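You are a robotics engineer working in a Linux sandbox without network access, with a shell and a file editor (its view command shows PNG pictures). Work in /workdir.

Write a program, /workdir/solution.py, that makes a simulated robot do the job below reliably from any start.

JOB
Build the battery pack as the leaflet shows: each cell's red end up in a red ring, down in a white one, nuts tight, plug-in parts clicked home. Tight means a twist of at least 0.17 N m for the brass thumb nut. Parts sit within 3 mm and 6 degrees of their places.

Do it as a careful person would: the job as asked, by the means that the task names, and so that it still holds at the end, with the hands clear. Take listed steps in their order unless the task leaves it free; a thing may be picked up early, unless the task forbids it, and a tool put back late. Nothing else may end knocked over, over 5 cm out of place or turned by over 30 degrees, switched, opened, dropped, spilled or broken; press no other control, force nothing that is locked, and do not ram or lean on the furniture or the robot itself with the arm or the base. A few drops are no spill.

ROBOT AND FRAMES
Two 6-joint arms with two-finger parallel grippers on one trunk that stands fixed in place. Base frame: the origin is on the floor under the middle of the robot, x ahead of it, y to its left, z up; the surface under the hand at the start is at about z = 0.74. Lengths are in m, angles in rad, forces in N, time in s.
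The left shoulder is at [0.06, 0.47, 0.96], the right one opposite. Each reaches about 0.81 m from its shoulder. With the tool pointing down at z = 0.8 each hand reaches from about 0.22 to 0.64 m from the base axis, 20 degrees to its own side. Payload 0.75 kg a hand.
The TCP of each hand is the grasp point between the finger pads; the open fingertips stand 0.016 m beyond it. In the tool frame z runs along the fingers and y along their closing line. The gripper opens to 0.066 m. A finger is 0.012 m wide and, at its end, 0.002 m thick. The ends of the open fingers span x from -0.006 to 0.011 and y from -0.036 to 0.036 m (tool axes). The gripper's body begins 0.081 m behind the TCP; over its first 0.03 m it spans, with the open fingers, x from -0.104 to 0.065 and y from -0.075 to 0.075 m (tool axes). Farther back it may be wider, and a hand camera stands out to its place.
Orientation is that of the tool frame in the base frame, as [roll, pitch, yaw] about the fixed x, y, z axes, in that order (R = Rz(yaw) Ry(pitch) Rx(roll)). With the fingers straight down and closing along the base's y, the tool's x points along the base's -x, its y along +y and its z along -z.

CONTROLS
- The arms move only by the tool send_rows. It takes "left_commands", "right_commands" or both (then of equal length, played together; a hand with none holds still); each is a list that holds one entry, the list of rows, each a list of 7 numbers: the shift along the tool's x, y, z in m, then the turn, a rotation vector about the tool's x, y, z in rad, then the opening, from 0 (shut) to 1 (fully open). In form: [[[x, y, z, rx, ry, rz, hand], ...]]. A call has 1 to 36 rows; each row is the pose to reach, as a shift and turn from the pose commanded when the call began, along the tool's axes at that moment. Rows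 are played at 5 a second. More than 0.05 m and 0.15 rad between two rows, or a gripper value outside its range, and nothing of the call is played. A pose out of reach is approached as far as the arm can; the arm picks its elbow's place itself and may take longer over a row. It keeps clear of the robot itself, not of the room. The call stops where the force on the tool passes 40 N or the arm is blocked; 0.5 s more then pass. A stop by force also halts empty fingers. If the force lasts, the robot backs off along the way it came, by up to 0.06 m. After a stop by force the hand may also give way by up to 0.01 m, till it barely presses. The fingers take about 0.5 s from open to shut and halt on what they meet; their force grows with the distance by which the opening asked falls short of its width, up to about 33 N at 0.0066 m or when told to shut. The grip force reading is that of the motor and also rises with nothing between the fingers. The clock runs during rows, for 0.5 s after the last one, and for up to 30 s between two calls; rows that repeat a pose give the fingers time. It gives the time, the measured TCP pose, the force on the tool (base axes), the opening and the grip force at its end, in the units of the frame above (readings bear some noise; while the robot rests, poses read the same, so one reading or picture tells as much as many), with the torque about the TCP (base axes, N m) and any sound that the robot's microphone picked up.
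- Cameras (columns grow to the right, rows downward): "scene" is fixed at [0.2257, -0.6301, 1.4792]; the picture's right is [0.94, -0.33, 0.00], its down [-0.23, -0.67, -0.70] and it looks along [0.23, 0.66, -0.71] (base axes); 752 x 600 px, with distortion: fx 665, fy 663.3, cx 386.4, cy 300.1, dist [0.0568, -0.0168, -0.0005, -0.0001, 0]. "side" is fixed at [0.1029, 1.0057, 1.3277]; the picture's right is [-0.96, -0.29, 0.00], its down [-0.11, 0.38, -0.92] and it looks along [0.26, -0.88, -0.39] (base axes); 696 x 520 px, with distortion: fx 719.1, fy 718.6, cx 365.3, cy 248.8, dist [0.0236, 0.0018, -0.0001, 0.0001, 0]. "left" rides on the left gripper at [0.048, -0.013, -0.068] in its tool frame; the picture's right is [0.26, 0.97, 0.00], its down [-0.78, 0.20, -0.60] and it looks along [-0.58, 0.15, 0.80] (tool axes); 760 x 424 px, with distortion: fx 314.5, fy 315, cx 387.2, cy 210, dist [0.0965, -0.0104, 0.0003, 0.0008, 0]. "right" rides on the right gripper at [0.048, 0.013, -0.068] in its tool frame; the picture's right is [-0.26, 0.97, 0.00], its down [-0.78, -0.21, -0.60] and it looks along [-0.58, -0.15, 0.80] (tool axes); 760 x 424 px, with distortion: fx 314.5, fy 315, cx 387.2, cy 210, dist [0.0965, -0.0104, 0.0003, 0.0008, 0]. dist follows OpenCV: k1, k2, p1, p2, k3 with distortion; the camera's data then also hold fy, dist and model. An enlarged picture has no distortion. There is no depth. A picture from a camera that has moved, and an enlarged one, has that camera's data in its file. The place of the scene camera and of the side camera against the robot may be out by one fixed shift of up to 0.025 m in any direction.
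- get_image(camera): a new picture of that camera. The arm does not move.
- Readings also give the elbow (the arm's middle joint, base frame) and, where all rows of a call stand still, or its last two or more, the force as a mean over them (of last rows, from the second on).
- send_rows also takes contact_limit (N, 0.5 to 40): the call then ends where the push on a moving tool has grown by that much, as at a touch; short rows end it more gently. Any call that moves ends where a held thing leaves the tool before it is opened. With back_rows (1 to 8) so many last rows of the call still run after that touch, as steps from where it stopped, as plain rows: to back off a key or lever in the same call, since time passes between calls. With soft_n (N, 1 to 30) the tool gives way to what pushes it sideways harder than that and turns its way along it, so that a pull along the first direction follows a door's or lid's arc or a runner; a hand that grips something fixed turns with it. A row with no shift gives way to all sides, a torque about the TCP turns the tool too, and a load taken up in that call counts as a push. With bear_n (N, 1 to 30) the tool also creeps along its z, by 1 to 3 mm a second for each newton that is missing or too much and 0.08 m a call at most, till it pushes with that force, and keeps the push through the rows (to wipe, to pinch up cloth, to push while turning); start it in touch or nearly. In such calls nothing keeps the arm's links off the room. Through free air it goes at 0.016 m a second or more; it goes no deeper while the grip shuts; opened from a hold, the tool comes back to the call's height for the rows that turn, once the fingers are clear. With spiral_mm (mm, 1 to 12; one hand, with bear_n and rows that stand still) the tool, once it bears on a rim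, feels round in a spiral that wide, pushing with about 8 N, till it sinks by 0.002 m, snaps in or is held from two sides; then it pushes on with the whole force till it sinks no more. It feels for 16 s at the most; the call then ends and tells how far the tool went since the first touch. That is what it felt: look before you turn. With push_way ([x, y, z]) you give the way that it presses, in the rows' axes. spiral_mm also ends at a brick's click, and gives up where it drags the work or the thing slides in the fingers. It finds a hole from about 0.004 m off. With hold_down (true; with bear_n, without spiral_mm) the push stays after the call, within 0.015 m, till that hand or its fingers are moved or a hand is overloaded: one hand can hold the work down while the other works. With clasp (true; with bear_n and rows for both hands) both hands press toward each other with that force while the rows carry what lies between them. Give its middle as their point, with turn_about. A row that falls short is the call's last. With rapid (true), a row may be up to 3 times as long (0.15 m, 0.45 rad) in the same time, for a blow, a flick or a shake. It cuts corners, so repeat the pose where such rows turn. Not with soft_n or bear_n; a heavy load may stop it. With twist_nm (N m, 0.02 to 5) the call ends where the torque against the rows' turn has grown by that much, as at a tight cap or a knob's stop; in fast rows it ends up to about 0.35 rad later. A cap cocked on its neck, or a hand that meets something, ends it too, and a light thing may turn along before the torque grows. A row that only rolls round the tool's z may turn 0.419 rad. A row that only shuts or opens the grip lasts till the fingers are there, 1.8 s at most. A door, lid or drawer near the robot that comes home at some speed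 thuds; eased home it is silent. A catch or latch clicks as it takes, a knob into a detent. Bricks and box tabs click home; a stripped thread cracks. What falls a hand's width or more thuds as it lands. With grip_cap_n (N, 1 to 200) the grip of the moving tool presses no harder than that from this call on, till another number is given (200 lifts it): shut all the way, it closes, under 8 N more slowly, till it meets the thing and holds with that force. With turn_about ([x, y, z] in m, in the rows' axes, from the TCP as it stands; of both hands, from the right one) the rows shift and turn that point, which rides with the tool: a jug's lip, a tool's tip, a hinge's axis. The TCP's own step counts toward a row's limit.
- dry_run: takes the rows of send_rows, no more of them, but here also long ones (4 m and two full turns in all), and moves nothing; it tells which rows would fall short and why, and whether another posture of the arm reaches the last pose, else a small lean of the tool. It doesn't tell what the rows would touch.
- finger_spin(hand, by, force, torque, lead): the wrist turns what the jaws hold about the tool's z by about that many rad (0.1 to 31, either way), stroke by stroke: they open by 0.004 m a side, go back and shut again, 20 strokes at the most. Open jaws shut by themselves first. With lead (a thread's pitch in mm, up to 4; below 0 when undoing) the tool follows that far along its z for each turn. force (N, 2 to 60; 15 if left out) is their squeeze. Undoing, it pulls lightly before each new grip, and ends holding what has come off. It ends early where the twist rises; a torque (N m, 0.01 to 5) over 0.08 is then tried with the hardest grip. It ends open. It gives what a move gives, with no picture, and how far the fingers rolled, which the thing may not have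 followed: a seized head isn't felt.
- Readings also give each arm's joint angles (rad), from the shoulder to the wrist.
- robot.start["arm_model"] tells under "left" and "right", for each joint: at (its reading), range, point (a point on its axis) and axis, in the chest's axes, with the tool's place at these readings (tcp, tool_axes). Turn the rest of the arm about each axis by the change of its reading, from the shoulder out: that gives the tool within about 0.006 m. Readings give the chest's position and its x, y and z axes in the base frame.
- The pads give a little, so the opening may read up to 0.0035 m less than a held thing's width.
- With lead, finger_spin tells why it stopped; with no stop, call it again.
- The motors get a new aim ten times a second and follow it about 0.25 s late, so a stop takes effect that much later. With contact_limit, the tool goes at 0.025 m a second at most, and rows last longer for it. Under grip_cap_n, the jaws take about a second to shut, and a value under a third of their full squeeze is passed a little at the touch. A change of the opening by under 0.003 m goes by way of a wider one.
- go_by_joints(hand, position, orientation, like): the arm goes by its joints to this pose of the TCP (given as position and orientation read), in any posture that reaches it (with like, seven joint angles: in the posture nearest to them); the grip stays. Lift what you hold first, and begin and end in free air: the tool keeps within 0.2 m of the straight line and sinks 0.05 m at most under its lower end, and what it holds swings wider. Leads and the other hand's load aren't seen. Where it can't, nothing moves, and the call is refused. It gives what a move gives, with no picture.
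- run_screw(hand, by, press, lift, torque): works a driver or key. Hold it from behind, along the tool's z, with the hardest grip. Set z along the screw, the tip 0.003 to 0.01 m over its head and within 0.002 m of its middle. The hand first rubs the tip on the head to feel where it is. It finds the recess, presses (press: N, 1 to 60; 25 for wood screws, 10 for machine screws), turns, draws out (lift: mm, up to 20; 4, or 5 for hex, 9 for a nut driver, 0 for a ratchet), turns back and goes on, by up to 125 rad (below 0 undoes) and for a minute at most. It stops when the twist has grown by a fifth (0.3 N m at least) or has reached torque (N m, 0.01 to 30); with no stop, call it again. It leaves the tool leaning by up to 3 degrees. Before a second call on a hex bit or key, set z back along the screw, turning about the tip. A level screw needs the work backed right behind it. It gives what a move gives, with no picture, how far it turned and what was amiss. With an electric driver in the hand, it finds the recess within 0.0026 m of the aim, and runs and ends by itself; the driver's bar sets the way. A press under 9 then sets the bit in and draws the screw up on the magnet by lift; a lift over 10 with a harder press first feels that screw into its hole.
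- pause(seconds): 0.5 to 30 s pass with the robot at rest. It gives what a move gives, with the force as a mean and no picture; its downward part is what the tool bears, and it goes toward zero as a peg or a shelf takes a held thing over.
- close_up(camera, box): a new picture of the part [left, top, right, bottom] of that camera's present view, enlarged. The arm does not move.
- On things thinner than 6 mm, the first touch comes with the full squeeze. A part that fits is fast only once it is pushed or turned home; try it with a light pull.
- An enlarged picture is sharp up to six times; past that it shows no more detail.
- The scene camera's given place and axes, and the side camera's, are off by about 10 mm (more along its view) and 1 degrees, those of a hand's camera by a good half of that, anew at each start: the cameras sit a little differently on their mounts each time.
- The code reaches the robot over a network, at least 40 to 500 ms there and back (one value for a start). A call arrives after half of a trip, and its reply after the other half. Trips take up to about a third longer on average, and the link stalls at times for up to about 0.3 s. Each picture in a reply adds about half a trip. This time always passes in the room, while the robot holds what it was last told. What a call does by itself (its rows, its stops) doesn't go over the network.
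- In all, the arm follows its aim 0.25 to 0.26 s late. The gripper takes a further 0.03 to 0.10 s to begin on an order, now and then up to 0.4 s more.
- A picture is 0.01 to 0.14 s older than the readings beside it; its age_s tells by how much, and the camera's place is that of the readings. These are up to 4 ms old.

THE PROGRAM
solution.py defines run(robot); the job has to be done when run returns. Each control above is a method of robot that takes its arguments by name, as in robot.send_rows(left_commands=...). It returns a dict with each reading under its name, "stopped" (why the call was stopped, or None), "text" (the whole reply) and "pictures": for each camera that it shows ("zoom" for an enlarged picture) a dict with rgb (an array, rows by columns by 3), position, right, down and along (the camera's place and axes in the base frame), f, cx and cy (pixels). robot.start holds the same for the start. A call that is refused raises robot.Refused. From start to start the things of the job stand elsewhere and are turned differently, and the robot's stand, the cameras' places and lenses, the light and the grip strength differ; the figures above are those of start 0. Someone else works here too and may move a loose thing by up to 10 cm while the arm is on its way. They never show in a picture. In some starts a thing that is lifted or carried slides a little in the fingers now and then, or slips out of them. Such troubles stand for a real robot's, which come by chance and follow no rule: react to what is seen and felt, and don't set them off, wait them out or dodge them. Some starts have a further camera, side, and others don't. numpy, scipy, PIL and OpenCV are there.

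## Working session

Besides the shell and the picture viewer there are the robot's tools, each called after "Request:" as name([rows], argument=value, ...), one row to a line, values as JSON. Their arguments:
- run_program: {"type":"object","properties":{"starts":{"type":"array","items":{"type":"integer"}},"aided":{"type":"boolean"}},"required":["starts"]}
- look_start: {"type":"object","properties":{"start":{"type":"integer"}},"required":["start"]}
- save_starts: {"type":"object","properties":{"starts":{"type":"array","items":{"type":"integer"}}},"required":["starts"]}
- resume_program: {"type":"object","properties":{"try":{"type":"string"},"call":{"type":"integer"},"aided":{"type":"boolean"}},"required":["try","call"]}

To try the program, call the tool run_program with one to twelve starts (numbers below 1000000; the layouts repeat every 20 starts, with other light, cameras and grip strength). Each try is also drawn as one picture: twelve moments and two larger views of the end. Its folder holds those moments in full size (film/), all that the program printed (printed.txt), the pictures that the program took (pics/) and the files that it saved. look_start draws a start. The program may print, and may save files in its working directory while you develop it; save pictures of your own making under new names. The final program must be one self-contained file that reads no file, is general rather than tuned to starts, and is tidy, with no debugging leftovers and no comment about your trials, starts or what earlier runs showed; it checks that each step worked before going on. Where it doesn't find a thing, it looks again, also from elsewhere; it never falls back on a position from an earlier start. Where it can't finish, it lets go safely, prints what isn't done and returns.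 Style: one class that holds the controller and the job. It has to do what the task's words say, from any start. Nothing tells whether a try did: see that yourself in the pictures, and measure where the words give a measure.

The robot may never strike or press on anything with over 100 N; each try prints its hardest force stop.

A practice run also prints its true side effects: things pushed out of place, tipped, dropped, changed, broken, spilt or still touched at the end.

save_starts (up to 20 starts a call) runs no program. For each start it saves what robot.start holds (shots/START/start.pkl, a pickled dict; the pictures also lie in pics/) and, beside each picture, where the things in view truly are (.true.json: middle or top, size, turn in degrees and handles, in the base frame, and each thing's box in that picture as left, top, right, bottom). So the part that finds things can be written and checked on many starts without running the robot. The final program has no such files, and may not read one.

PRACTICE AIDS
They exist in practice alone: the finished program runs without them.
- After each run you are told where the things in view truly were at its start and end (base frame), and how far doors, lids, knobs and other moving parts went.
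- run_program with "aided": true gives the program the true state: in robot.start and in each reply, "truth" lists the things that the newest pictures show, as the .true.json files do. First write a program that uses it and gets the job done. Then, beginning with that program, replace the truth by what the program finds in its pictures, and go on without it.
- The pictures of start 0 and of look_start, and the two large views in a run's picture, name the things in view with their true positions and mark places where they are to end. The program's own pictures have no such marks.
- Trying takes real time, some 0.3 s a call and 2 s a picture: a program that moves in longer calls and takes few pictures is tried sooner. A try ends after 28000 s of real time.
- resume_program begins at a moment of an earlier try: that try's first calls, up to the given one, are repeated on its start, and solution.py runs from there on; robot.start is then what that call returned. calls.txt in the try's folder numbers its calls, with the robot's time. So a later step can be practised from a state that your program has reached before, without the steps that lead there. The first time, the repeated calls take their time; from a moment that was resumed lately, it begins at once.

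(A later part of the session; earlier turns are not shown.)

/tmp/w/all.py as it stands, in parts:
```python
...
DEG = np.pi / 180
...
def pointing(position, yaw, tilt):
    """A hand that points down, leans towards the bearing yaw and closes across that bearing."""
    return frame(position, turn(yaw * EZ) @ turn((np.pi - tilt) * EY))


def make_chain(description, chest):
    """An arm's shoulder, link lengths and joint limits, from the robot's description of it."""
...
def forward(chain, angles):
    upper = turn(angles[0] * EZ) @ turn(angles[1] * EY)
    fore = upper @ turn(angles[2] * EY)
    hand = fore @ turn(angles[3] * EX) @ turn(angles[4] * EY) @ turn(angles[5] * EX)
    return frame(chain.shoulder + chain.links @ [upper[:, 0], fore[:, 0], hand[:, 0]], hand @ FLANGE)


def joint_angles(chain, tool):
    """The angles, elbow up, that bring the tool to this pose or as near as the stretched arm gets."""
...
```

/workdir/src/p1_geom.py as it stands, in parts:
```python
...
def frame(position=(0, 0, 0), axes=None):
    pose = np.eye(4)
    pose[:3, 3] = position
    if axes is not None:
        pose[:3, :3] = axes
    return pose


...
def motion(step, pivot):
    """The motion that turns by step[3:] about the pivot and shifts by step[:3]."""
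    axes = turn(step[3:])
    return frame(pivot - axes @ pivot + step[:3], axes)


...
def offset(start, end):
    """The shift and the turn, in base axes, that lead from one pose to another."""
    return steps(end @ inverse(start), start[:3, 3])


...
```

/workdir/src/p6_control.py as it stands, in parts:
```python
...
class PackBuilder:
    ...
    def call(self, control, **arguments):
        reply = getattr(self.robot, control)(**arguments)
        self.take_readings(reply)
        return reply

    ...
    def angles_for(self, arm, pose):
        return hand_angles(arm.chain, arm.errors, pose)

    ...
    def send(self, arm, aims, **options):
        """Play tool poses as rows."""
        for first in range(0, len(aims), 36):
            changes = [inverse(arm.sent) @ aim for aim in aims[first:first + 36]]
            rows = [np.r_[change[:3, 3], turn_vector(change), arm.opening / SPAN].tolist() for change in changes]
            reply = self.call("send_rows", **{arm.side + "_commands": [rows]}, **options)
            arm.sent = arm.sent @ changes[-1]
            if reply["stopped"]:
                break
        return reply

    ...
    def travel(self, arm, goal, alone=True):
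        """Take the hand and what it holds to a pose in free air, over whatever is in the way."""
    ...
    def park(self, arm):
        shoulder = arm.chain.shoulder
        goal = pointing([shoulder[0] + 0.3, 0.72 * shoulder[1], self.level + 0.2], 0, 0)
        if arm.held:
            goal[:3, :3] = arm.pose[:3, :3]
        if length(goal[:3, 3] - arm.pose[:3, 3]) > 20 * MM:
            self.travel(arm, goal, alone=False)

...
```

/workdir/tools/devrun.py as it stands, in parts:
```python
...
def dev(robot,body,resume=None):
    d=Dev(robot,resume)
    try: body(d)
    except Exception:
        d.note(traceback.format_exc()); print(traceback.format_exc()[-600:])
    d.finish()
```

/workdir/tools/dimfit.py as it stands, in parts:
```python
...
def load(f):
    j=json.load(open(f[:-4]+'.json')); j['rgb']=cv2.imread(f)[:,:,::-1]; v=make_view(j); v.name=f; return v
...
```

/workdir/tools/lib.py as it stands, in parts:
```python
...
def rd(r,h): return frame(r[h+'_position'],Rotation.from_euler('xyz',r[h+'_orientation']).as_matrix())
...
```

```bash
cd /workdir; cat runs/007_start12/log.txt | cut -c1-220
```

```text
6 t8 cal right 0.88 [-3.3  0.9 -2.6 -2.7 -0.4  0.2]
6 t8 rms 5.8
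8 t14 cal right 0.27 [-12.6 -17.4   7.1   0.9  -2.   -0.9]
10 t18 cal right 0.73 [-13.1  16.1   6.4  -0.5  -2.5  -0.6]
10 t18 rms 0.97
12 t22 cal right 0.91 [-0.1  0.9 -0.4  0.2  0.5  0.2]
12 t22 rms 0.16
14 t26 cal right 0.83 [-0.5 -0.9 -1.6 -0.1  0.1 -0.1]
14 t26 rms 0.32
16 t32 cal right 0.89 [-0.9  0.8  1.   0.   0.1 -0.1]
16 t32 rms 0.47
18 t36 cal right 0.8 [-0.5  0.1 -0.5  0.  -0.1 -0. ]
18 t36 rms 0.46
20 t40 cal right 0.85 [-0.1 -0.  -0.  -0.   0.1  0. ]
20 t40 rms 0.44
22 t44 cal right 0.85 [-0.2  0.3  0.3 -0.   0.3 -0.1]
22 t44 rms 0.46
24 t49 cal left 0.84 [ -5.4 -18.4  15.7  -4.3   0.5   0.8]
24 t49 rms 3.18
26 t55 cal left 0.87 [ -6.   -2.6 -11.5  -0.2   1.8  -0.9]
26 t55 rms 0.39
28 t59 cal left 0.86 [-0.5 -0.3  1.   0.1 -0.   0.1]
28 t59 rms 0.21
30 t63 cal left 0.9 [-0.2  0.1  0.3  0.   0.   0.1]
30 t63 rms 0.24
32 t67 cal left 0.75 [-0.1  0.5  0.7 -0.1 -0.   0.1]
32 t67 rms 0.26
34 t71 cal left 0.86 [ 0.2  0.5  1.  -0.  -0.1  0. ]
34 t71 rms 0.35
36 t75 seen cell [488.4 150.5 754. ] 90 [np.float64(0.63)]
36 t75 seen cell [476.5 100.  754.1] -90 [np.float64(1.0)]
36 t75 seen cover [ 464.  -267.   755.8] 0 [np.float64(0.48), np.float64(0.79)]
38 t79 seen cell [386.5 149.5 754.1] 90 [np.float64(0.66)]
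38 t79 seen cell [376.3  98.9 754.3] -90 [np.float64(0.97)]
38 t79 seen nut [612.5  83.2 745. ] -90 [np.float64(0.75)]
38 t79 seen nut [556.7  83.4 745.2] 106 [np.float64(0.96)]
38 t79 seen fuse [ 479.6 -192.3  749.5] -129 [0.0]
38 t79 seen fuse [ 573.5 -204.7  749.5] -177 [np.float64(0.81)]
38 t79 seen probe [ 573.5 -256.5  747.3] -133 [np.float64(0.62)]
41 t88 seen grid [635.9 235.2 755.5] 162 [np.float64(0.03)]
41 t88 seen plate [587.1 145.6 745.1] 0 [np.float64(0.92)]
41 t88 seen board [ 574.5 -326.4  759.4] -1 [np.float64(0.19), np.float64(0.59)]
44 t94 seen cell [477.6 250.4 754.5] 90 [np.float64(0.8)]
44 t94 seen cell [476.  200.2 754.6] -90 [np.float64(0.84)]
44 t94 seen plate [586.5 231.1 745.2] 1 [np.float64(0.97)]
46 t97 seen cell [376.1 249.9 754.3] -89 [np.float64(0.86)]
46 t97 seen cell [376.7 199.6 754.6] -90 [np.float64(0.84)]
62 t120 seen grid [ 519.5 -406.   755.5] -90 [np.float64(0.0)]
70 t132 seen grid [289.   68.1 755.5] -142 [np.float64(0.02)]
82 t150 seen grid [ 294.7 -106.4  755.5] -179 [np.float64(0.05)]
96 t171 CHECKPOINT prepared time 170.9 real 218 cpu 25
96 t171 holder [508.  -45.4 745.5] -89.58 ['white', 'white', 'red', 'red', 'white', 'white', 'red', 'red']
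96 t171 left [-0.3  0.2  0.1  2.6  2.3  0. ] [ 7.7 -1.6 -1.2  0.5 -0.3 -0.2] [ 0.6  1.   1.  -0.2 -0.   0. ] [116.  98.  70.]
96 t171 right [ 0.   0.4 -0.3  1.2 -1.6  5.2] [ 0.  -0.   0.   0.2 -0.2  0. ] [0.7 0.1 2.8 0.  0.  0.1] [138.  109.   74.5]
103 t183 settle (0, 0, 0) [ 0.8 -1.5 -1.   0.4  0.2 -0.4] False 6 [ 0.  -0.3  0.5 -0.2 -0.   0.3] [  2.  -14.4   8.6  -0.3  -3.7   2.5] [ 2.5 11.   8.5  4.2  1.   1. ]
110 t193 settle (0, 0, -15) [ 1.7  1.1 -0.7 -0.1 -0.2  0.4] False 7 [ 0.6 -0.2  1.3  0.2 -0.2 -0.3] [  1.7 -16.1  12.3  -3.8 -14.2   2.1] [ 2.9 17.1  4.8  2.   3.8  1.6]
117 t202 settle (1, 0, -15) [-1.5 -0.6 -3.3 -0.3  0.7  0.1] False 7 [ 0.9 -0.1 -0.2 -0.2 -0.2 -0. ] [  1.5 -11.9   2.   -5.4  -3.7   3.6] [ 2.8 14.7  3.2  4.1  1.5  2.6]
121 t207 Traceback (most recent call last):
  File "<string>", line 43, in dev
  File "solution.py", line 14, in body
    m=offset(a.pose,G)/U6; ok=d.settle(a,G,0.3*MM); d.note('settle',dv,m,ok,d.n-n,offset(a.pose,G)/U6,a.sag*1e3,a.friction*1e3)
                              ~~~~~~~~^^^^^^^^^^^^
  File "all.py", line 804, in settle
    self.glide(arm, goal)
    ~~~~~~~~~~^^^^^^^^^^^
  File "all.py", line 795, in glide
    return self.drive(arm, path, **options)
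           ~~~~~~~~~~^^^^^^^^^^^^^^^^^^^^^^
  File "<string>", line 28, in drive
  File "all.py", line 770, in drive
    reply = self.send(arm, aims + aims[-1:], **options)
  File "all.py", line 757, in send
    reply = self.call("send_rows", **{arm.side + "_commands": [rows]}, **options)
  File "<string>", line 23, in call
  File "all.py", line 726, in call
    reply = getattr(self.robot, control)(**arguments)
           ~~~~~~~~~~~~^^
Refused: row 1 steps farther than a row can; nothing moved

121 t207 CHECKPOINT end time 206.7 real 247 cpu 25
```

```bash
cd /workdir; cat > tools/tr.py <<'EOF'
exec(open('/workdir/tools/lib.py').read())
np.set_printoptions(precision=1,suppress=True,linewidth=220,formatter={'float':lambda x:'%6.1f'%x})
d=sys.argv[1]; T=pickle.load(open(d+'/trace.pkl','rb')); S=pickle.load(open(d+'/cp_end.pkl','rb'))
lo,hi=int(sys.argv[2]),int(sys.argv[3])
for t in T:
    if not lo<=t['n']<=hi or (len(sys.argv)>4 and t['side']!=sys.argv[4]): continue
    ch=S[t['side']].chain; c=joint_angles(ch,t['sent']); p=t['path']; 
    prev=p[-2] if len(p)>1 else t['start']
    print('%3d %s %2d'%(t['n'],t['side'][0],len(p)),'last',(p[-1]-prev)*1e3,'lead',(c-t['end'])*1e3,'short',(p[-1]-t['end'])*1e3)
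EOF
python3 tools/tr.py runs/007_start12 0 125 right
```

```text
  3 r  8 last [ -12.4   72.3 -110.2    0.2   25.0 -114.1] lead [  -0.6    5.5   -3.3   -0.7   -4.7   -2.9] short [   2.9   -0.5    6.7   -5.7  -11.7    3.1]
  5 r  4 last [  -2.9  -48.5  102.8  -15.2  -75.8   83.2] lead [  -0.5  -20.1    4.6   -4.4    0.2   -0.1] short [   0.1    0.3  -10.1    4.6   14.2   -8.3]
  7 r 18 last [ -35.2    8.0   17.1   39.9    3.4 -139.4] lead [   0.7    3.1    4.7   -5.7   -2.9    0.4] short [   1.2   -2.6   -0.0   -8.2   -6.9    9.1]
  9 r  6 last [  46.3  -70.4   97.7   37.2 -102.7   71.1] lead [   6.9  -13.7    1.0  -14.6   -9.9   20.2] short [   0.4    8.3   -3.7   -8.9   -1.0   13.9]
 11 r  9 last [  32.8   97.1 -216.3  -90.6  112.3  100.9] lead [   1.9    3.5    0.8  -11.3   -5.8    2.3] short [  -4.9   -5.3   13.7    5.2   -2.2  -14.0]
 13 r  9 last [  20.8  -51.0  102.0  -14.1  -97.9  105.4] lead [   0.2  -12.7    6.7   -4.2   -6.9    1.8] short [  -1.7    4.7   -1.2    7.9    4.5   -4.5]
 15 r 15 last [  16.7   92.0 -155.3  -24.8   95.5   96.1] lead [   2.5   -7.4   22.2   -7.1  -13.9   10.4] short [   2.3  -14.2   25.9   -1.7  -11.3    8.6]
 17 r  5 last [  70.3  -41.9   90.5  -71.5  -24.9   49.8] lead [  -4.4  -26.2    6.6    0.1   -2.6   -1.7] short [  -6.9   -6.4   -7.1    7.2   11.6  -12.1]
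 19 r  7 last [ -55.4  -77.6  103.2  -21.2  -76.9  -44.3] lead [  -3.5   -3.2    2.2   -2.2   -2.1   -6.3] short [   3.4   23.0   -4.4   -1.5    3.7   -2.6]
 21 r 12 last [ -51.8   22.2  -36.9   88.3   -6.9 -177.8] lead [   0.8   12.4  -21.2   -5.4    6.8    0.4] short [   4.6   13.1  -19.4   -5.7    9.5    6.8]
 35 r 10 last [  51.3   89.0 -159.8  -27.8   93.1  127.5] lead [  -0.9   -1.9   11.6   -3.0   -9.7    5.9] short [  -3.0  -11.2   23.5    3.8  -17.1    2.6]
 37 r  3 last [  18.2  -33.6   45.5   49.2   19.5   21.9] lead [   0.6  -38.0   39.9    4.2  -21.0   -1.8] short [   1.0  -21.9   37.7    5.8  -19.9   -7.7]
 40 r  5 last [ -16.1   40.2  -37.7  -56.0  -44.1  -14.4] lead [  -1.3  -21.5   53.5   -3.6  -39.6    3.6] short [   0.5  -13.7   48.4   -4.1  -28.0    7.0]
 42 r 11 last [ -81.3  -54.3   60.4   26.0   12.2  -83.3] lead [   4.8  -12.6    7.8   -5.6    3.7    7.4] short [   6.1   20.5  -11.4   -6.9   20.3    4.9]
 49 r  4 last [  27.4  104.6 -161.7   -1.7   64.0   27.1] lead [   8.1   10.2  -14.4  -12.1    8.2    6.5] short [   2.1   21.0  -22.1   -3.7   14.8   -2.2]
 51 r  4 last [  46.8  -62.5   82.3   -0.8  -16.2   46.0] lead [   6.8  -11.2   12.5  -10.1   -9.8   12.1] short [  -1.4    5.0    9.8    2.0   -2.2    5.3]
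 53 r  6 last [ -29.8  136.4 -231.2    0.2   96.8  -28.5] lead [   2.6   10.1  -15.4   -1.9    6.0   -2.3] short [  -1.9    7.4  -20.0    4.8    4.1  -10.9]
 61 r  5 last [ -54.9  -79.6  109.4    0.3  -31.4  -56.6] lead [   3.8  -18.5    5.1  -13.7   -1.4    3.2] short [   1.2  -12.4   -0.4  -11.8    5.5    4.6]
 63 r  4 last [  28.2  -87.3   88.8   -2.9   -3.3   29.5] lead [   5.4   -8.1    5.3  -12.7   -4.7    4.9] short [  -0.9    8.0    0.2    1.1   -3.3   -3.4]
 65 r  6 last [ -14.2  120.0 -187.0   -0.0   67.7  -14.4] lead [   3.3    9.3  -20.3  -12.1    8.7    2.0] short [   0.2    0.6  -14.7   -0.2    1.2    1.2]
 67 r 12 last [  39.2   51.6  -75.7    2.2    8.5  -29.1] lead [  -2.3    2.1   -0.4   -0.4   -5.0   -6.8] short [  -7.8   -7.1   15.2   10.5  -13.6   -8.8]
 69 r  4 last [  34.8   -2.6   -3.5    1.1   47.9    0.3] lead [  -4.2  -26.2    8.6    3.0  -11.6   -4.2] short [  -3.0  -13.5   14.1    3.9  -10.3    2.6]
 71 r  6 last [ -34.1   18.1   -7.3    0.9  -70.6    5.8] lead [   1.3    4.2    0.9   -2.6   -9.3   -1.2] short [   7.0    9.1   -3.5   -5.6    8.6   -2.6]
 79 r  7 last [ -37.4  -31.7   40.9   -2.4   43.0   -8.4] lead [   1.3  -25.8   16.6   -9.8   -3.5   -0.4] short [   1.1   -9.5    6.7   -2.8    1.8    5.7]
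 81 r  4 last [  35.9  -69.5   95.4   -0.5  -26.3    4.5] lead [   4.5  -13.9    6.5   -3.3   -2.5    2.2] short [   1.4   11.9  -10.1    6.6    5.5   -0.6]
 83 r  7 last [ -19.4  119.9 -213.6    0.6   94.5   10.1] lead [   3.3    5.5   -2.6   -8.1   -7.2    6.1] short [   1.2    0.9   -1.2   -8.2   -7.5    3.9]
 91 r  6 last [ -42.5  -63.9   96.2   -1.6  -33.6   -9.6] lead [   3.9  -18.9    7.8  -14.6   -5.2    8.0] short [   0.6   -3.8    2.1   -5.0    3.2    6.1]
 93 r  4 last [  19.3  -81.1   96.3   -1.5  -14.9    1.8] lead [  13.0   -3.6   -5.9  -14.6    6.3   15.5] short [   7.1   15.3  -13.7    0.1   12.1    5.1]
 95 r  6 last [  -9.6  117.9 -195.1   -0.1   79.4    9.7] lead [  -1.4    0.7   -1.2  -12.7   -4.0    3.7] short [ -10.2   -9.1    6.9    1.9   -8.8  -11.7]
 97 r 14 last [  32.1   51.1  -78.1   12.6   -2.6  -29.8] lead [   1.3   -3.5   11.2   -1.2  -15.0    2.7] short [  -4.7   -4.3   12.5    8.5  -10.3   -1.4]
 98 r  1 last [  -4.7   -4.3   12.5    8.5  -10.3   -1.4] lead [  -0.2  -23.0   20.3    5.6  -14.1    1.9] short [   4.2   -4.7   10.1    6.8    0.6   -0.7]
 99 r  1 last [   4.2   -4.7   10.1    6.8    0.6   -0.7] lead [   4.6  -25.9   17.1    5.5  -10.1    0.7] short [   3.1   -2.9   -3.1   -0.1   -0.4   -1.2]
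100 r  1 last [   3.1   -2.9   -3.1   -0.1   -0.4   -1.2] lead [   4.2  -25.4    2.1   -1.0    1.5    3.1] short [  -0.3    0.5   -6.1   -0.3   15.6    2.3]
101 r  1 last [  -0.3    0.5   -6.1   -0.3   15.6    2.3] lead [   2.4   -3.4    0.4   -1.9   -4.8    3.3] short [   0.5    0.1   -1.7   -1.2    1.3   -1.8]
102 r  1 last [   0.5    0.1   -1.7   -1.2    1.3   -1.8] lead [   4.5  -14.7    0.1   -4.5   -5.3    4.8] short [   0.3   -0.3   -0.3    2.2   -0.4    2.6]
103 r  1 last [   0.3   -0.3   -0.3    2.2   -0.4    2.6] lead [   2.0  -13.6    4.5    3.9   -2.1    1.5] short [  -0.1    0.7   -4.1   -1.6    6.0   -4.0]
104 r  3 last [  -0.0    4.9    7.0    0.7  -10.9   -3.4] lead [   1.7    5.6    2.8    2.4   -0.2   -5.8] short [  -0.3    9.1  -14.3   -1.5    4.5   -7.3]
105 r  1 last [  -0.3    9.1  -14.3   -1.5    4.5   -7.3] lead [   1.7    3.2   -2.6   -3.0   -1.3   -8.1] short [  -0.3   -2.4   -2.7    1.5   -0.8   -2.3]
106 r  1 last [  -0.3   -2.4   -2.7    1.5   -0.8   -2.3] lead [   1.2  -28.6   14.2   -0.1  -14.1   -3.5] short [  -0.8   -3.2   16.9   -2.5  -11.2    4.6]
107 r  1 last [  -0.8   -3.2   16.9   -2.5  -11.2    4.6] lead [  -0.9  -31.0   19.5   -5.8  -12.8    7.1] short [  -0.4   -2.4   11.3   -2.8   -0.0    3.5]
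108 r  1 last [  -0.4   -2.4   11.3   -2.8   -0.0    3.5] lead [  -0.9  -29.1   12.7   -5.8   -4.3    3.8] short [   0.0    1.8   -5.4    0.0    2.5   -3.4]
109 r  1 last [   0.0    1.8   -5.4    0.0    2.5   -3.4] lead [   0.9    1.1    7.2    0.8  -10.2   -3.7] short [  -0.9   -2.2    1.2    3.8   -9.5   -0.5]
110 r  1 last [  -0.9   -2.2    1.2    3.8   -9.5   -0.5] lead [  -1.2  -33.1   16.6   -1.9  -17.3    1.1] short [  -0.3   -4.0    4.3   -1.7   -5.0    4.5]
111 r  1 last [  -1.6   -0.9   -1.6   -1.4   -2.1    3.4] lead [  -2.1  -26.0    1.1   -0.1   -5.4    2.7] short [  -0.9    7.0   -5.2    5.8   11.2   -2.1]
112 r  1 last [  -0.9    7.0   -5.2    5.8   11.2   -2.1] lead [  -2.0    9.8   -6.2    3.1    6.5    2.4] short [   0.1    8.2   -6.3    3.2   12.4    0.1]
113 r  1 last [   0.1    8.2   -6.3    3.2   12.4    0.1] lead [   1.3    5.8   -7.7    2.2    4.4    5.7] short [   0.2   -4.3    0.6   -0.6   -1.9    0.1]
114 r  1 last [   0.2   -4.3    0.6   -0.6   -1.9    0.1] lead [   2.0  -23.9   -6.0   -7.5    9.4   13.4] short [   0.9    0.7  -13.9   -5.0    9.6    3.2]
115 r  1 last [   0.9    0.7  -13.9   -5.0    9.6    3.2] lead [   3.7    6.0  -18.1   -2.7   12.8   17.8] short [  -0.2   -2.2    2.3    5.4   -5.6   -2.0]
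116 r  1 last [  -0.2   -2.2    2.3    5.4   -5.6   -2.0] lead [  -0.2  -22.8  -27.5   -6.2   33.9   40.2] short [  -0.5   -4.1    3.4   -5.8   -3.4    3.8]
117 r  1 last [  -0.5   -4.1    3.4   -5.8   -3.4    3.8] lead [  -3.2  -11.4  -70.5  -14.7   77.6   80.8] short [   0.5    3.0   -5.3   -6.3    2.3    3.2]
118 r  1 last [  -0.8   -0.2    0.7   -5.4   -0.3    1.2] lead [  -4.9   19.5 -147.7  -14.5  162.6  146.3] short [  -0.2   -0.2   -0.3    7.6    0.8   -8.2]
119 r  1 last [  -0.2   -0.2   -0.3    7.6    0.8   -8.2] lead [  -1.3   79.2 -375.9  -35.2  407.1  295.2] short [   0.2   -0.6   10.4    0.2  -14.2    0.2]
120 r  1 last [   0.2   -0.6   10.4    0.2  -14.2    0.2] lead [   9.1  145.3 -788.1  -69.1 1101.3  469.6] short [   0.3    2.0    7.4   -0.5   -7.4    0.4]
121 r  1 last [   0.3    2.0    7.4   -0.5   -7.4    0.4] lead [  47.2  -98.4 -831.6 -150.0 2241.1  557.0] short [   4.4  -26.3  -36.1   -5.9   67.8   16.7]
```

```bash
cd /workdir; cat > tools/t.py <<'EOF'
exec(open('/workdir/tools/lib.py').read())
d='runs/007_start12'; T=pickle.load(open(d+'/trace.pkl','rb')); S=pickle.load(open(d+'/cp_end.pkl','rb'))
s=pickle.load(open('shots/12/start.pkl','rb'))
def fit(ch,T0,data,name):
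    def res(x,free):
        D=motion(x[:6]*1e-3*free,T0[:3,3]); o=[]
        for sent,end,way in data:
            lead=(joint_angles(ch,D@sent)-end)*1e3
            o.append((lead-x[6:12]-way*x[12:18])*(way!=0))
        return np.r_[np.concatenate(o),x*0.01]
    for free in(0,1):
        r=least_squares(res,np.zeros(18),args=(free,),loss='soft_l1',f_scale=2); e=r.fun[:-18].reshape(-1,6)
        print(name,len(data),'D',r.x[:6],'sag',r.x[6:12],'fr',r.x[12:],'mad',np.median(abs(e),0))
    D=motion(r.x[:6]*1e-3,T0[:3,3]); print('   start lead',(joint_angles(ch,D@T0)-joint_angles(ch,T0))*1e3,'to DOWN',offset(T0,pointing(T0[:3,3],0,0))[3:]*1e3)
    return e
for h in('left','right'):
    data=[]
    for t in T:
        if t['side']!=h or t['n']>108: continue
        p=t['path']; prev=p[-2] if len(p)>1 else t['start']
        data.append((t['sent'],t['end'],np.sign(p[-1]-prev)*(abs(p[-1]-prev)>0.008)))
    e=fit(S[h].chain,rd(s,h),data,h)
for st in (12,1,8):
    am,log=pickle.load(open(f'runs/005_start{st}/log.pkl','rb')); s=pickle.load(open(f'shots/{st}/start.pkl','rb'))
    for h in('left','right'):
        ch=make_chain(am[h],frame([0,0,.96])); data=[]; prev=joint_angles(ch,rd(s,h))
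        for e in log:
            if e['kind']=='move' and e['h']==h:
                q=joint_angles(ch,rd(e['read'],h))
                if abs(q-prev).max()>0.008: data.append((e['cmd'],q,np.sign(q-prev)*(abs(q-prev)>0.008)))
                prev=q
        fit(ch,rd(s,h),data,f'{st}{h}')
EOF
python3 tools/t.py
```

```text
left 19 D [0. 0. 0. 0. 0. 0.] sag [ -0.1   -4.25  -2.58 -10.21   0.5    0.8 ] fr [1.95 9.78 9.22 4.92 2.77 2.46] mad [1.1  4.32 2.35 0.   1.99 2.02]
left 19 D [  2.24  -0.56   6.61   0.35 -20.65   0.52] sag [ -1.21  -7.87 -17.24   6.25   1.98  -3.66] fr [ 2.46 12.28 13.52  4.07  4.98  2.5 ] mad [1.91 2.16 2.97 0.   1.71 1.48]
   start lead [ -3.01  -6.59 -12.69   8.     0.26  -3.97] to DOWN [ -5.6  -12.     1.63]
right 41 D [0. 0. 0. 0. 0. 0.] sag [ 1.84 -5.42  2.9  -4.   -5.12  2.77] fr [ 0.33  9.01  4.54 -0.07  0.22  1.89] mad [1.58 1.92 2.48 0.   2.71 1.24]
right 41 D [  0.34   1.38   9.42  17.48 -14.44  -2.27] sag [  1.96 -16.82 -12.03  -0.51   0.04   2.94] fr [ 0.81 11.31 10.36  4.71  2.85  2.61] mad [0.75 1.73 3.05 0.   2.14 0.81]
   start lead [  1.61 -11.82 -14.02  -0.68   3.17   3.87] to DOWN [12.61 -8.98 -3.65]
12left 16 D [0. 0. 0. 0. 0. 0.] sag [  0.95  -6.45   2.03 -11.46  -1.91   4.8 ] fr [ 1.53 12.04  5.18  3.24  3.15  3.46] mad [0.04 0.89 2.01 0.   0.7  1.97]
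12left 16 D [-0.04  0.12  0.08 10.38 -2.99  0.65] sag [ 0.36 -3.37  2.75  1.71 -1.17 -2.42] fr [ 1.57 11.17  4.96  2.05  3.14  3.21] mad [0.1  0.65 1.3  0.   0.71 1.7 ]
   start lead [-4.79  0.48 -0.91 10.69  1.56 -6.13] to DOWN [ -5.6  -12.     1.63]
12right 40 D [0. 0. 0. 0. 0. 0.] sag [ 0.39 -7.53 -0.09 -4.43 -1.53  0.86] fr [ 0.74 12.44  5.63  2.68  1.59  4.48] mad [0.2  1.6  3.46 0.   1.4  2.22]
12right 40 D [  0.49  -0.92  11.49  17.95 -15.74   2.16] sag [ -1.94 -24.53 -12.3    0.88   6.25  -4.42] fr [ 0.51 12.83  6.58  3.06  2.3   4.21] mad [0.15 0.56 3.47 0.   2.62 1.19]
   start lead [ -1.51 -18.93 -10.48  -1.42   5.57  -3.69] to DOWN [12.61 -8.98 -3.65]
1left 15 D [0. 0. 0. 0. 0. 0.] sag [ 1.51 -6.36  2.26 -2.07 -0.71  3.08] fr [-0.68 12.55  6.19  2.2   1.07  2.11] mad [1.42 1.42 4.54 1.46 3.1  3.04]
1left 15 D [  1.37  -1.06  13.98 -19.59 -23.96  -1.43] sag [  1.43 -27.99 -15.36  -2.78   7.31   4.17] fr [-0.69 13.2   8.87  3.52  2.61  2.54] mad [1.53 0.94 3.69 0.97 3.06 1.86]
   start lead [  0.5  -20.01 -17.74  -1.19   6.83   2.04] to DOWN [-10.62 -12.98   3.66]
1right 41 D [0. 0. 0. 0. 0. 0.] sag [ 0.73 -6.2   0.19 -5.41  0.52  0.75] fr [ 0.83 13.63  5.42  1.96  3.62  2.35] mad [0.29 0.43 3.77 0.   1.81 1.38]
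1right 41 D [  0.07   0.78  11.48  19.48 -12.46  -0.49] sag [  0.28 -25.12  -4.66   1.91   2.43  -1.43] fr [ 0.78 13.61  5.68  3.07  3.26  3.02] mad [0.24 0.6  4.21 0.   1.59 1.09]
   start lead [  0.39 -19.06  -6.51   0.98   2.47   0.82] to DOWN [14.61 -8.97 -3.66]
8left 17 D [0. 0. 0. 0. 0. 0.] sag [ 1.25 -6.1   4.53  4.66 -4.77 -3.37] fr [ 0.44  7.43  1.52 -1.15  0.1   1.54] mad [0.   0.62 0.3  0.03 0.59 3.24]
8left 17 D [  3.23  -0.68   8.22 -14.72  -8.2   -5.24] sag [  4.14 -10.2  -21.54  -4.62   7.98   8.76] fr [-0.31 10.    5.19  0.78  3.71  1.87] mad [0.   0.37 0.28 0.2  0.49 4.08]
   start lead [  6.56  -2.76 -23.76  -2.98   9.97  11.81] to DOWN [-12.6   -9.99   1.66]
8right 44 D [0. 0. 0. 0. 0. 0.] sag [ 0.9  -6.31 -2.96 -6.25  1.63  3.76] fr [ 1.74 13.78  6.78  1.42  3.29  5.01] mad [0.04 0.6  2.86 0.   1.97 1.34]
8right 44 D [  0.69  -0.58   6.27  12.5  -11.34   1.85] sag [ -1.27 -16.19  -9.12  -2.45   1.87  -1.59] fr [ 1.83 13.99  7.49  2.82  3.41  4.99] mad [0.03 0.41 2.67 0.   0.58 0.52]
   start lead [ -1.28 -13.18  -0.7   -1.56  -2.93  -3.11] to DOWN [12.61 -6.98 -3.64]
```

```bash
cd /workdir
sed -i 's/            arm.sent = arm.sent @ changes\[-1\]/            arm.sent = aims[first:first + 36][-1]/' src/p6_control.py
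cat > solution.py <<'EOF'
exec(open('/workdir/tools/devrun.py').read())
def body(d):
    L=[]
    d.park(d.left)
    a=d.right
    g=pointing([.491,-.002,.90],60*DEG,25*DEG)
    d.travel(a,g)
    T=forward(a.chain,d.angles_for(a,g))
    r=d.call('go_by_joints',hand='right',position=T[:3,3].tolist(),orientation=Rotation.from_matrix(T[:3,:3]).as_euler('xyz').tolist(),like=d.reply['right_joint angles'])
    print(r['text']); a.sent=T; q0=joint_angles(a.chain,T)
    def rec(tag): L.append((tag,joint_angles(a.chain,a.sent)-q0,a.angles-q0,np.array(d.reply['right_joint angles']),d.t,d.reply['right_force'],d.reply['right_ft_torque']))
    rec('sync')
    for j in (4,2,1,3,5,0):
        for v in [5,10,15,20,25,30,25,20,15,10,5,0,-5,-10,-15,-20,-25,-30,-25,-20,-10,0]:
            d.send(a,[forward(a.chain,q0+np.eye(6)[j]*v*1e-3*(1.6 if j==1 else 1))]); rec(j)
        pickle.dump(L,open('L.pkl','wb'))
    for v in (30,-30):
        d.send(a,[forward(a.chain,q0+v*1e-3*k/3) for k in (1,2,3)]); rec('all')
        for k in range(4): d.call('pause',seconds=1.0+k); rec('pause')
    pickle.dump(L,open('L.pkl','wb'))
def run(robot): dev(robot,body)
EOF
```

```text
(no output)
```

Request:
run_program(starts=[12])

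```text
start 12: the program ran to its end; ended at 165 s after 141 calls; force stops 0; side effects: none; picture: runs/008_start12/film.png
truly, at the start (base frame, m): teal lithium cell middle [0.375, 0.245, 0.757], turned 90.0 degrees; teal lithium cell middle [0.375, 0.195, 0.757], turned 90.0 degrees; teal lithium cell middle [0.375, 0.145, 0.757], turned 90.0 degrees; teal lithium cell middle [0.375, 0.095, 0.757], turned 90.0 degrees; teal lithium cell middle [0.475, 0.245, 0.757], turned 90.0 degrees; teal lithium cell middle [0.475, 0.195, 0.757], turned 90.0 degrees; teal lithium cell middle [0.475, 0.145, 0.757], turned 90.0 degrees; teal lithium cell middle [0.475, 0.095, 0.757], turned 90.0 degrees; cell spacer grid middle [0.365, -0.272, 0.769], turned -90.0 degrees; copper contact plate middle [0.585, 0.225, 0.756], turned -90.0 degrees; copper contact plate middle [0.585, 0.14, 0.756], turned -90.0 degrees; battery pack cover middle [0.46, -0.272, 0.767], turned -90.0 degrees; brass thumb nut middle [0.555, 0.078, 0.754], turned 90.0 degrees; brass thumb nut middle [0.61, 0.078, 0.754], turned 90.0 degrees; green temperature probe middle [0.57, -0.262, 0.772], turned -90.0 degrees; blue blade fuse middle [0.57, -0.21, 0.761], turned -90.0 degrees
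truly, at the end (base frame, m): teal lithium cell middle [0.375, 0.245, 0.757], turned 90.0 degrees; teal lithium cell middle [0.375, 0.195, 0.757], turned 90.0 degrees; teal lithium cell middle [0.375, 0.145, 0.757], turned 90.0 degrees; teal lithium cell middle [0.375, 0.095, 0.757], turned 90.0 degrees; teal lithium cell middle [0.475, 0.245, 0.757], turned 90.0 degrees; teal lithium cell middle [0.475, 0.195, 0.757], turned 90.0 degrees; teal lithium cell middle [0.475, 0.145, 0.757], turned 90.0 degrees; teal lithium cell middle [0.475, 0.095, 0.757], turned 90.0 degrees; cell spacer grid middle [0.365, -0.272, 0.769], turned -90.0 degrees; copper contact plate middle [0.585, 0.225, 0.756], turned -90.0 degrees; copper contact plate middle [0.585, 0.14, 0.756], turned -90.0 degrees; battery pack cover middle [0.46, -0.272, 0.767], turned -90.0 degrees; brass thumb nut middle [0.555, 0.078, 0.754], turned 90.0 degrees; brass thumb nut middle [0.61, 0.078, 0.754], turned 90.0 degrees; green temperature probe middle [0.57, -0.262, 0.772], turned -90.0 degrees; blue blade fuse middle [0.57, -0.21, 0.761], turned -90.0 degrees
time: 6.4
left_position: [0.3629, 0.3388, 0.9579]
left_orientation: [-3.136, 0.004, 3.14]
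left_force: [7.1, -2.8, 0.5]
left_ft_torque: [0.19, 0.13, -0.01]
left_gripper_width: 0.066
left_grip_force: 0.1
left_joint angles: [0.407, -0.04, 0.0, 1.965, 0.003, 1.211, 0.403]
left_elbow: [0.1039, 0.4509, 1.262]
right_position: [0.488, -0.0075, 0.908]
right_orientation: [3.135, 0.422, -2.096]
right_force: [2.2, 3.6, 2.0]
right_ft_torque: [-0.05, 0.15, 0.01]
right_gripper_width: 0.066
right_grip_force: 0.2
right_joint angles: [0.789, 0.784, 0.0, 0.923, 0.129, 1.031, -0.302]
right_elbow: [0.239, -0.2901, 1.131]
chest position: [-0.0002, 0.0001, 0.96]
chest axes: [[1.0, 0.0, 0.0], [0.0, 1.0, 0.0], [0.0, 0.0, 1.0]]
*1e-3*k/3) for k in (1,2,3)]); rec('all')
    ~~~~~~^^^^^^^^^^^^^^^^^^^^^^^^^^^^^^^^^^^^^^^^^^^^^^^^^^^^^
  File "all.py", line 757, in send
    reply = self.call("send_rows", **{arm.side + "_commands": [rows]}, **options)
  File "<string>", line 23, in call
  File "all.py", line 726, in call
    reply = getattr(self.robot, control)(**arguments)
           ~~~~~~~~~~~~^^
Refused: row 1 steps farther than a row can; nothing moved
```

```bash
cd /workdir; python3 - <<'EOF'
import pickle,numpy as np
np.set_printoptions(linewidth=250,formatter={'float':lambda x:'%5.0f'%x})
L=pickle.load(open('runs/008_start12/L.pkl','rb'))
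print(L[0])
for j in (4,2,1,3,5,0):
    R=[l for l in L if l[0]==j]; print('joint',j); print(' cmd ',np.array([l[1][j] for l in R])*1e3); print(' act ',np.array([l[2][j] for l in R])*1e3)
    print(' oth ',np.ptp(np.array([l[2] for l in R]),axis=0)*1e3)
    for k in range(3): print(' F'+'xyz'[k]+'  ',np.array([l[5][k] for l in R]))
for l in L[-10:]: print(l[0],l[1]*1e3,l[2]*1e3,l[4],l[5])
EOF
```

```text
('sync', array([    0,     0,     0,     0,     0,     0]), array([   -0,     0,     0,     0,     0,    -0]), array([    1,     1,     0,     1,     0,     1,    -0]), 6.4, [2.2, 3.6, 2.0], [-0.05, 0.15, 0.01])
joint 4
 cmd  [    5    10    15    20    25    30    25    20    15    10     5    -0    -5   -10   -15   -20   -25   -30   -25   -20   -10    -0]
 act  [   -2    11    13    16    19    17    21    20    22     3     5    -8    -5    -0   -20   -17   -11   -29   -17   -19   -12     8]
 oth  [    2    10    18     3    51     6]
 Fx   [   -1    -4    -3    -3     2     3    -2    -2   -10     6    -6     2    -4   -10     2    -8    -8     4    -5     4     0   -10]
 Fy   [   -1    -3    -4    -4     2     2    -3    -4   -11     5    -6     2    -4   -10     2    -7    -8     4    -6     4     0   -10]
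 Fz   [    2     2     1     1     1     2    -0     0    -1     2    -2     0    -0    -1     2    -1    -1     1    -1     2     1    -1]
joint 2
 cmd  [    5    10    15    20    25    30    25    20    15    10     5     0    -5   -10   -15   -20   -25   -30   -25   -20   -10     0]
 act  [    7    15    15    20    30    33    34    32    33    31    18    13    13    11    -4    -7    -8   -22   -14    -0     1    12]
 oth  [    1     3    56     6    14     9]
 Fx   [    5    -8     3    -2     5    -2    -2     0    -4    -4    -4    -7     1    -6    -2    -0    -5    -2     4    -0     6    -0]
 Fy   [    4    -8     4    -1     4    -2    -4     0    -4    -4    -4    -7     1    -6    -1    -0    -4    -1     4    -0     6    -1]
 Fz   [    2    -1     2     2     3    -0    -1     0    -1    -3    -1    -3    -0    -2    -1    -0    -1     0    -0    -1     2     0]
joint 1
 cmd  [    8    16    24    32    40    48    40    32    24    16     8    -0    -8   -16   -24   -32   -40   -48   -40   -32   -16    -0]
 act  [   15    18    26    32    47    48    48    49    49    48    48    39    28    23     9     5    -7   -15   -15   -16   -14     1]
 oth  [    1    65    12     5    14     9]
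 Fx   [    4    -3    -5    -1    -8     2   -10    -2    -1    12     3     4    12     7    14     9    12    10     3    -6    -5    -6]
 Fy   [    3    -2    -7    -1    -9     2   -10    -1    -0    13     4     4    12     7    12     8    12    10     3    -5    -6    -6]
 Fz   [    3     2     1     4    -1     3    -0    -2    -2    -2    -5    -4    -2    -2    -2    -4    -1    -2    -2    -2     0     0]
joint 3
 cmd  [    5    10    15    20    25    30    25    20    15    10     5     0    -5   -10   -15   -20   -25   -30   -25   -20   -10     0]
 act  [    1     2    12    12    21    24    24    25    18    18     6     6    -5    -7   -12   -17   -22   -22   -22   -23   -15    -2]
 oth  [    1     6     9    47    12     7]
 Fx   [   -4   -12    -2    -6    -1    -4    -3    -4   -11    -4     0    -4    -1     4     1     4    -1    -0    -5    -2    -2     2]
 Fy   [   -5   -11    -2    -6    -1    -4    -4    -2   -11    -5    -1    -3    -2     5    -0     4    -1     1    -4    -4    -3     2]
 Fz   [    0    -0     0    -1     1     1     1     1    -2     0     2     0     2     2     1     2     0     0     0     0     1     1]
joint 5
 cmd  [    5    10    15    20    25    30    25    20    15    10     5    -0    -5   -10   -15   -20   -25   -30   -25   -20   -10    -0]
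 act  [    3     3     7     7    15    27    27    21    20     9     9    -1    -2   -10   -17   -17   -29   -33   -32   -22   -16    -8]
 oth  [    1     3    10     7    14    61]
 Fx   [    4     2    -6    -6     1     1    -2   -10    -4    -4    -3     3     0     2     1     0     1     3     7     2    -8     1]
 Fy   [    4     1    -6    -6     2     1    -3    -9    -3    -4    -4     4    -0     1     2     2     2     3     7     2    -6     1]
 Fz   [    2     1    -1    -0     1     1    -1    -2     0     0    -1     2     0     2     1     2     1     1     2     1    -2     0]
joint 0
 cmd  [    5    10    15    20    25    30    25    20    15    10     5     0    -5   -10   -15   -20   -25   -30   -25   -20   -10     0]
 act  [    3     7    13    14    22    28    28    21    17    12     6    -0    -4    -8   -14   -19   -23   -30   -30   -23   -15    -5]
 oth  [   58     4    11     8    11    10]
 Fx   [   -0    -5    -1    -2    -2    -2    -1    -3    -4    -8    -8    -1    -0     3     7    -0    -8    -6    -8    -2    -6    -2]
 Fy   [    0    -5    -4    -3    -3    -2    -2    -2    -4    -8    -8     0    -0     3     6    -1    -7    -6    -8    -2    -6    -1]
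 Fz   [    1    -1    -1     0    -0     0    -0    -1    -0    -2    -1     0     0     1     1    -1    -2     0     0    -1    -0    -1]
0 [   -5     0     0    -0     0    -0] [   -4    12    17     3    -3    -5] 139.6 [-0.3, -0.2, 0.4]
0 [  -10    -0     0     0    -0     0] [   -8    11    18     1    -4    -3] 140.7 [3.3, 2.8, 0.7]
0 [  -15    -0     0     0    -0    -0] [  -14    11    24     1    -8    -4] 141.8 [7.2, 6.5, 0.8]
0 [  -20    -0     0     0    -0     0] [  -19    12    23     3    -7    -7] 142.8 [-0.5, -0.6, -1.1]
0 [  -25    -0     0     0    -0    -0] [  -23    11    20     1    -1    -2] 144.0 [-7.5, -6.7, -2.1]
0 [  -30    -0     0    -0     0    -0] [  -30    13    15     1     2    -7] 145.1 [-5.8, -6.3, 0.4]
0 [  -25    -0     0     0    -0    -0] [  -30    13    14     1     3    -7] 146.1 [-7.9, -8.1, 0.0]
0 [  -20    -0     0     0    -0     0] [  -23    13    13     0     3     1] 147.2 [-1.8, -2.1, -0.6]
0 [  -10    -0     0     0    -0     0] [  -15    13    13     0     3    -0] 148.2 [-6.4, -5.6, -0.3]
0 [    0    -0     0     0    -0    -0] [   -5    13    14    -0     4    -4] 149.3 [-2.5, -0.9, -1.2]
```

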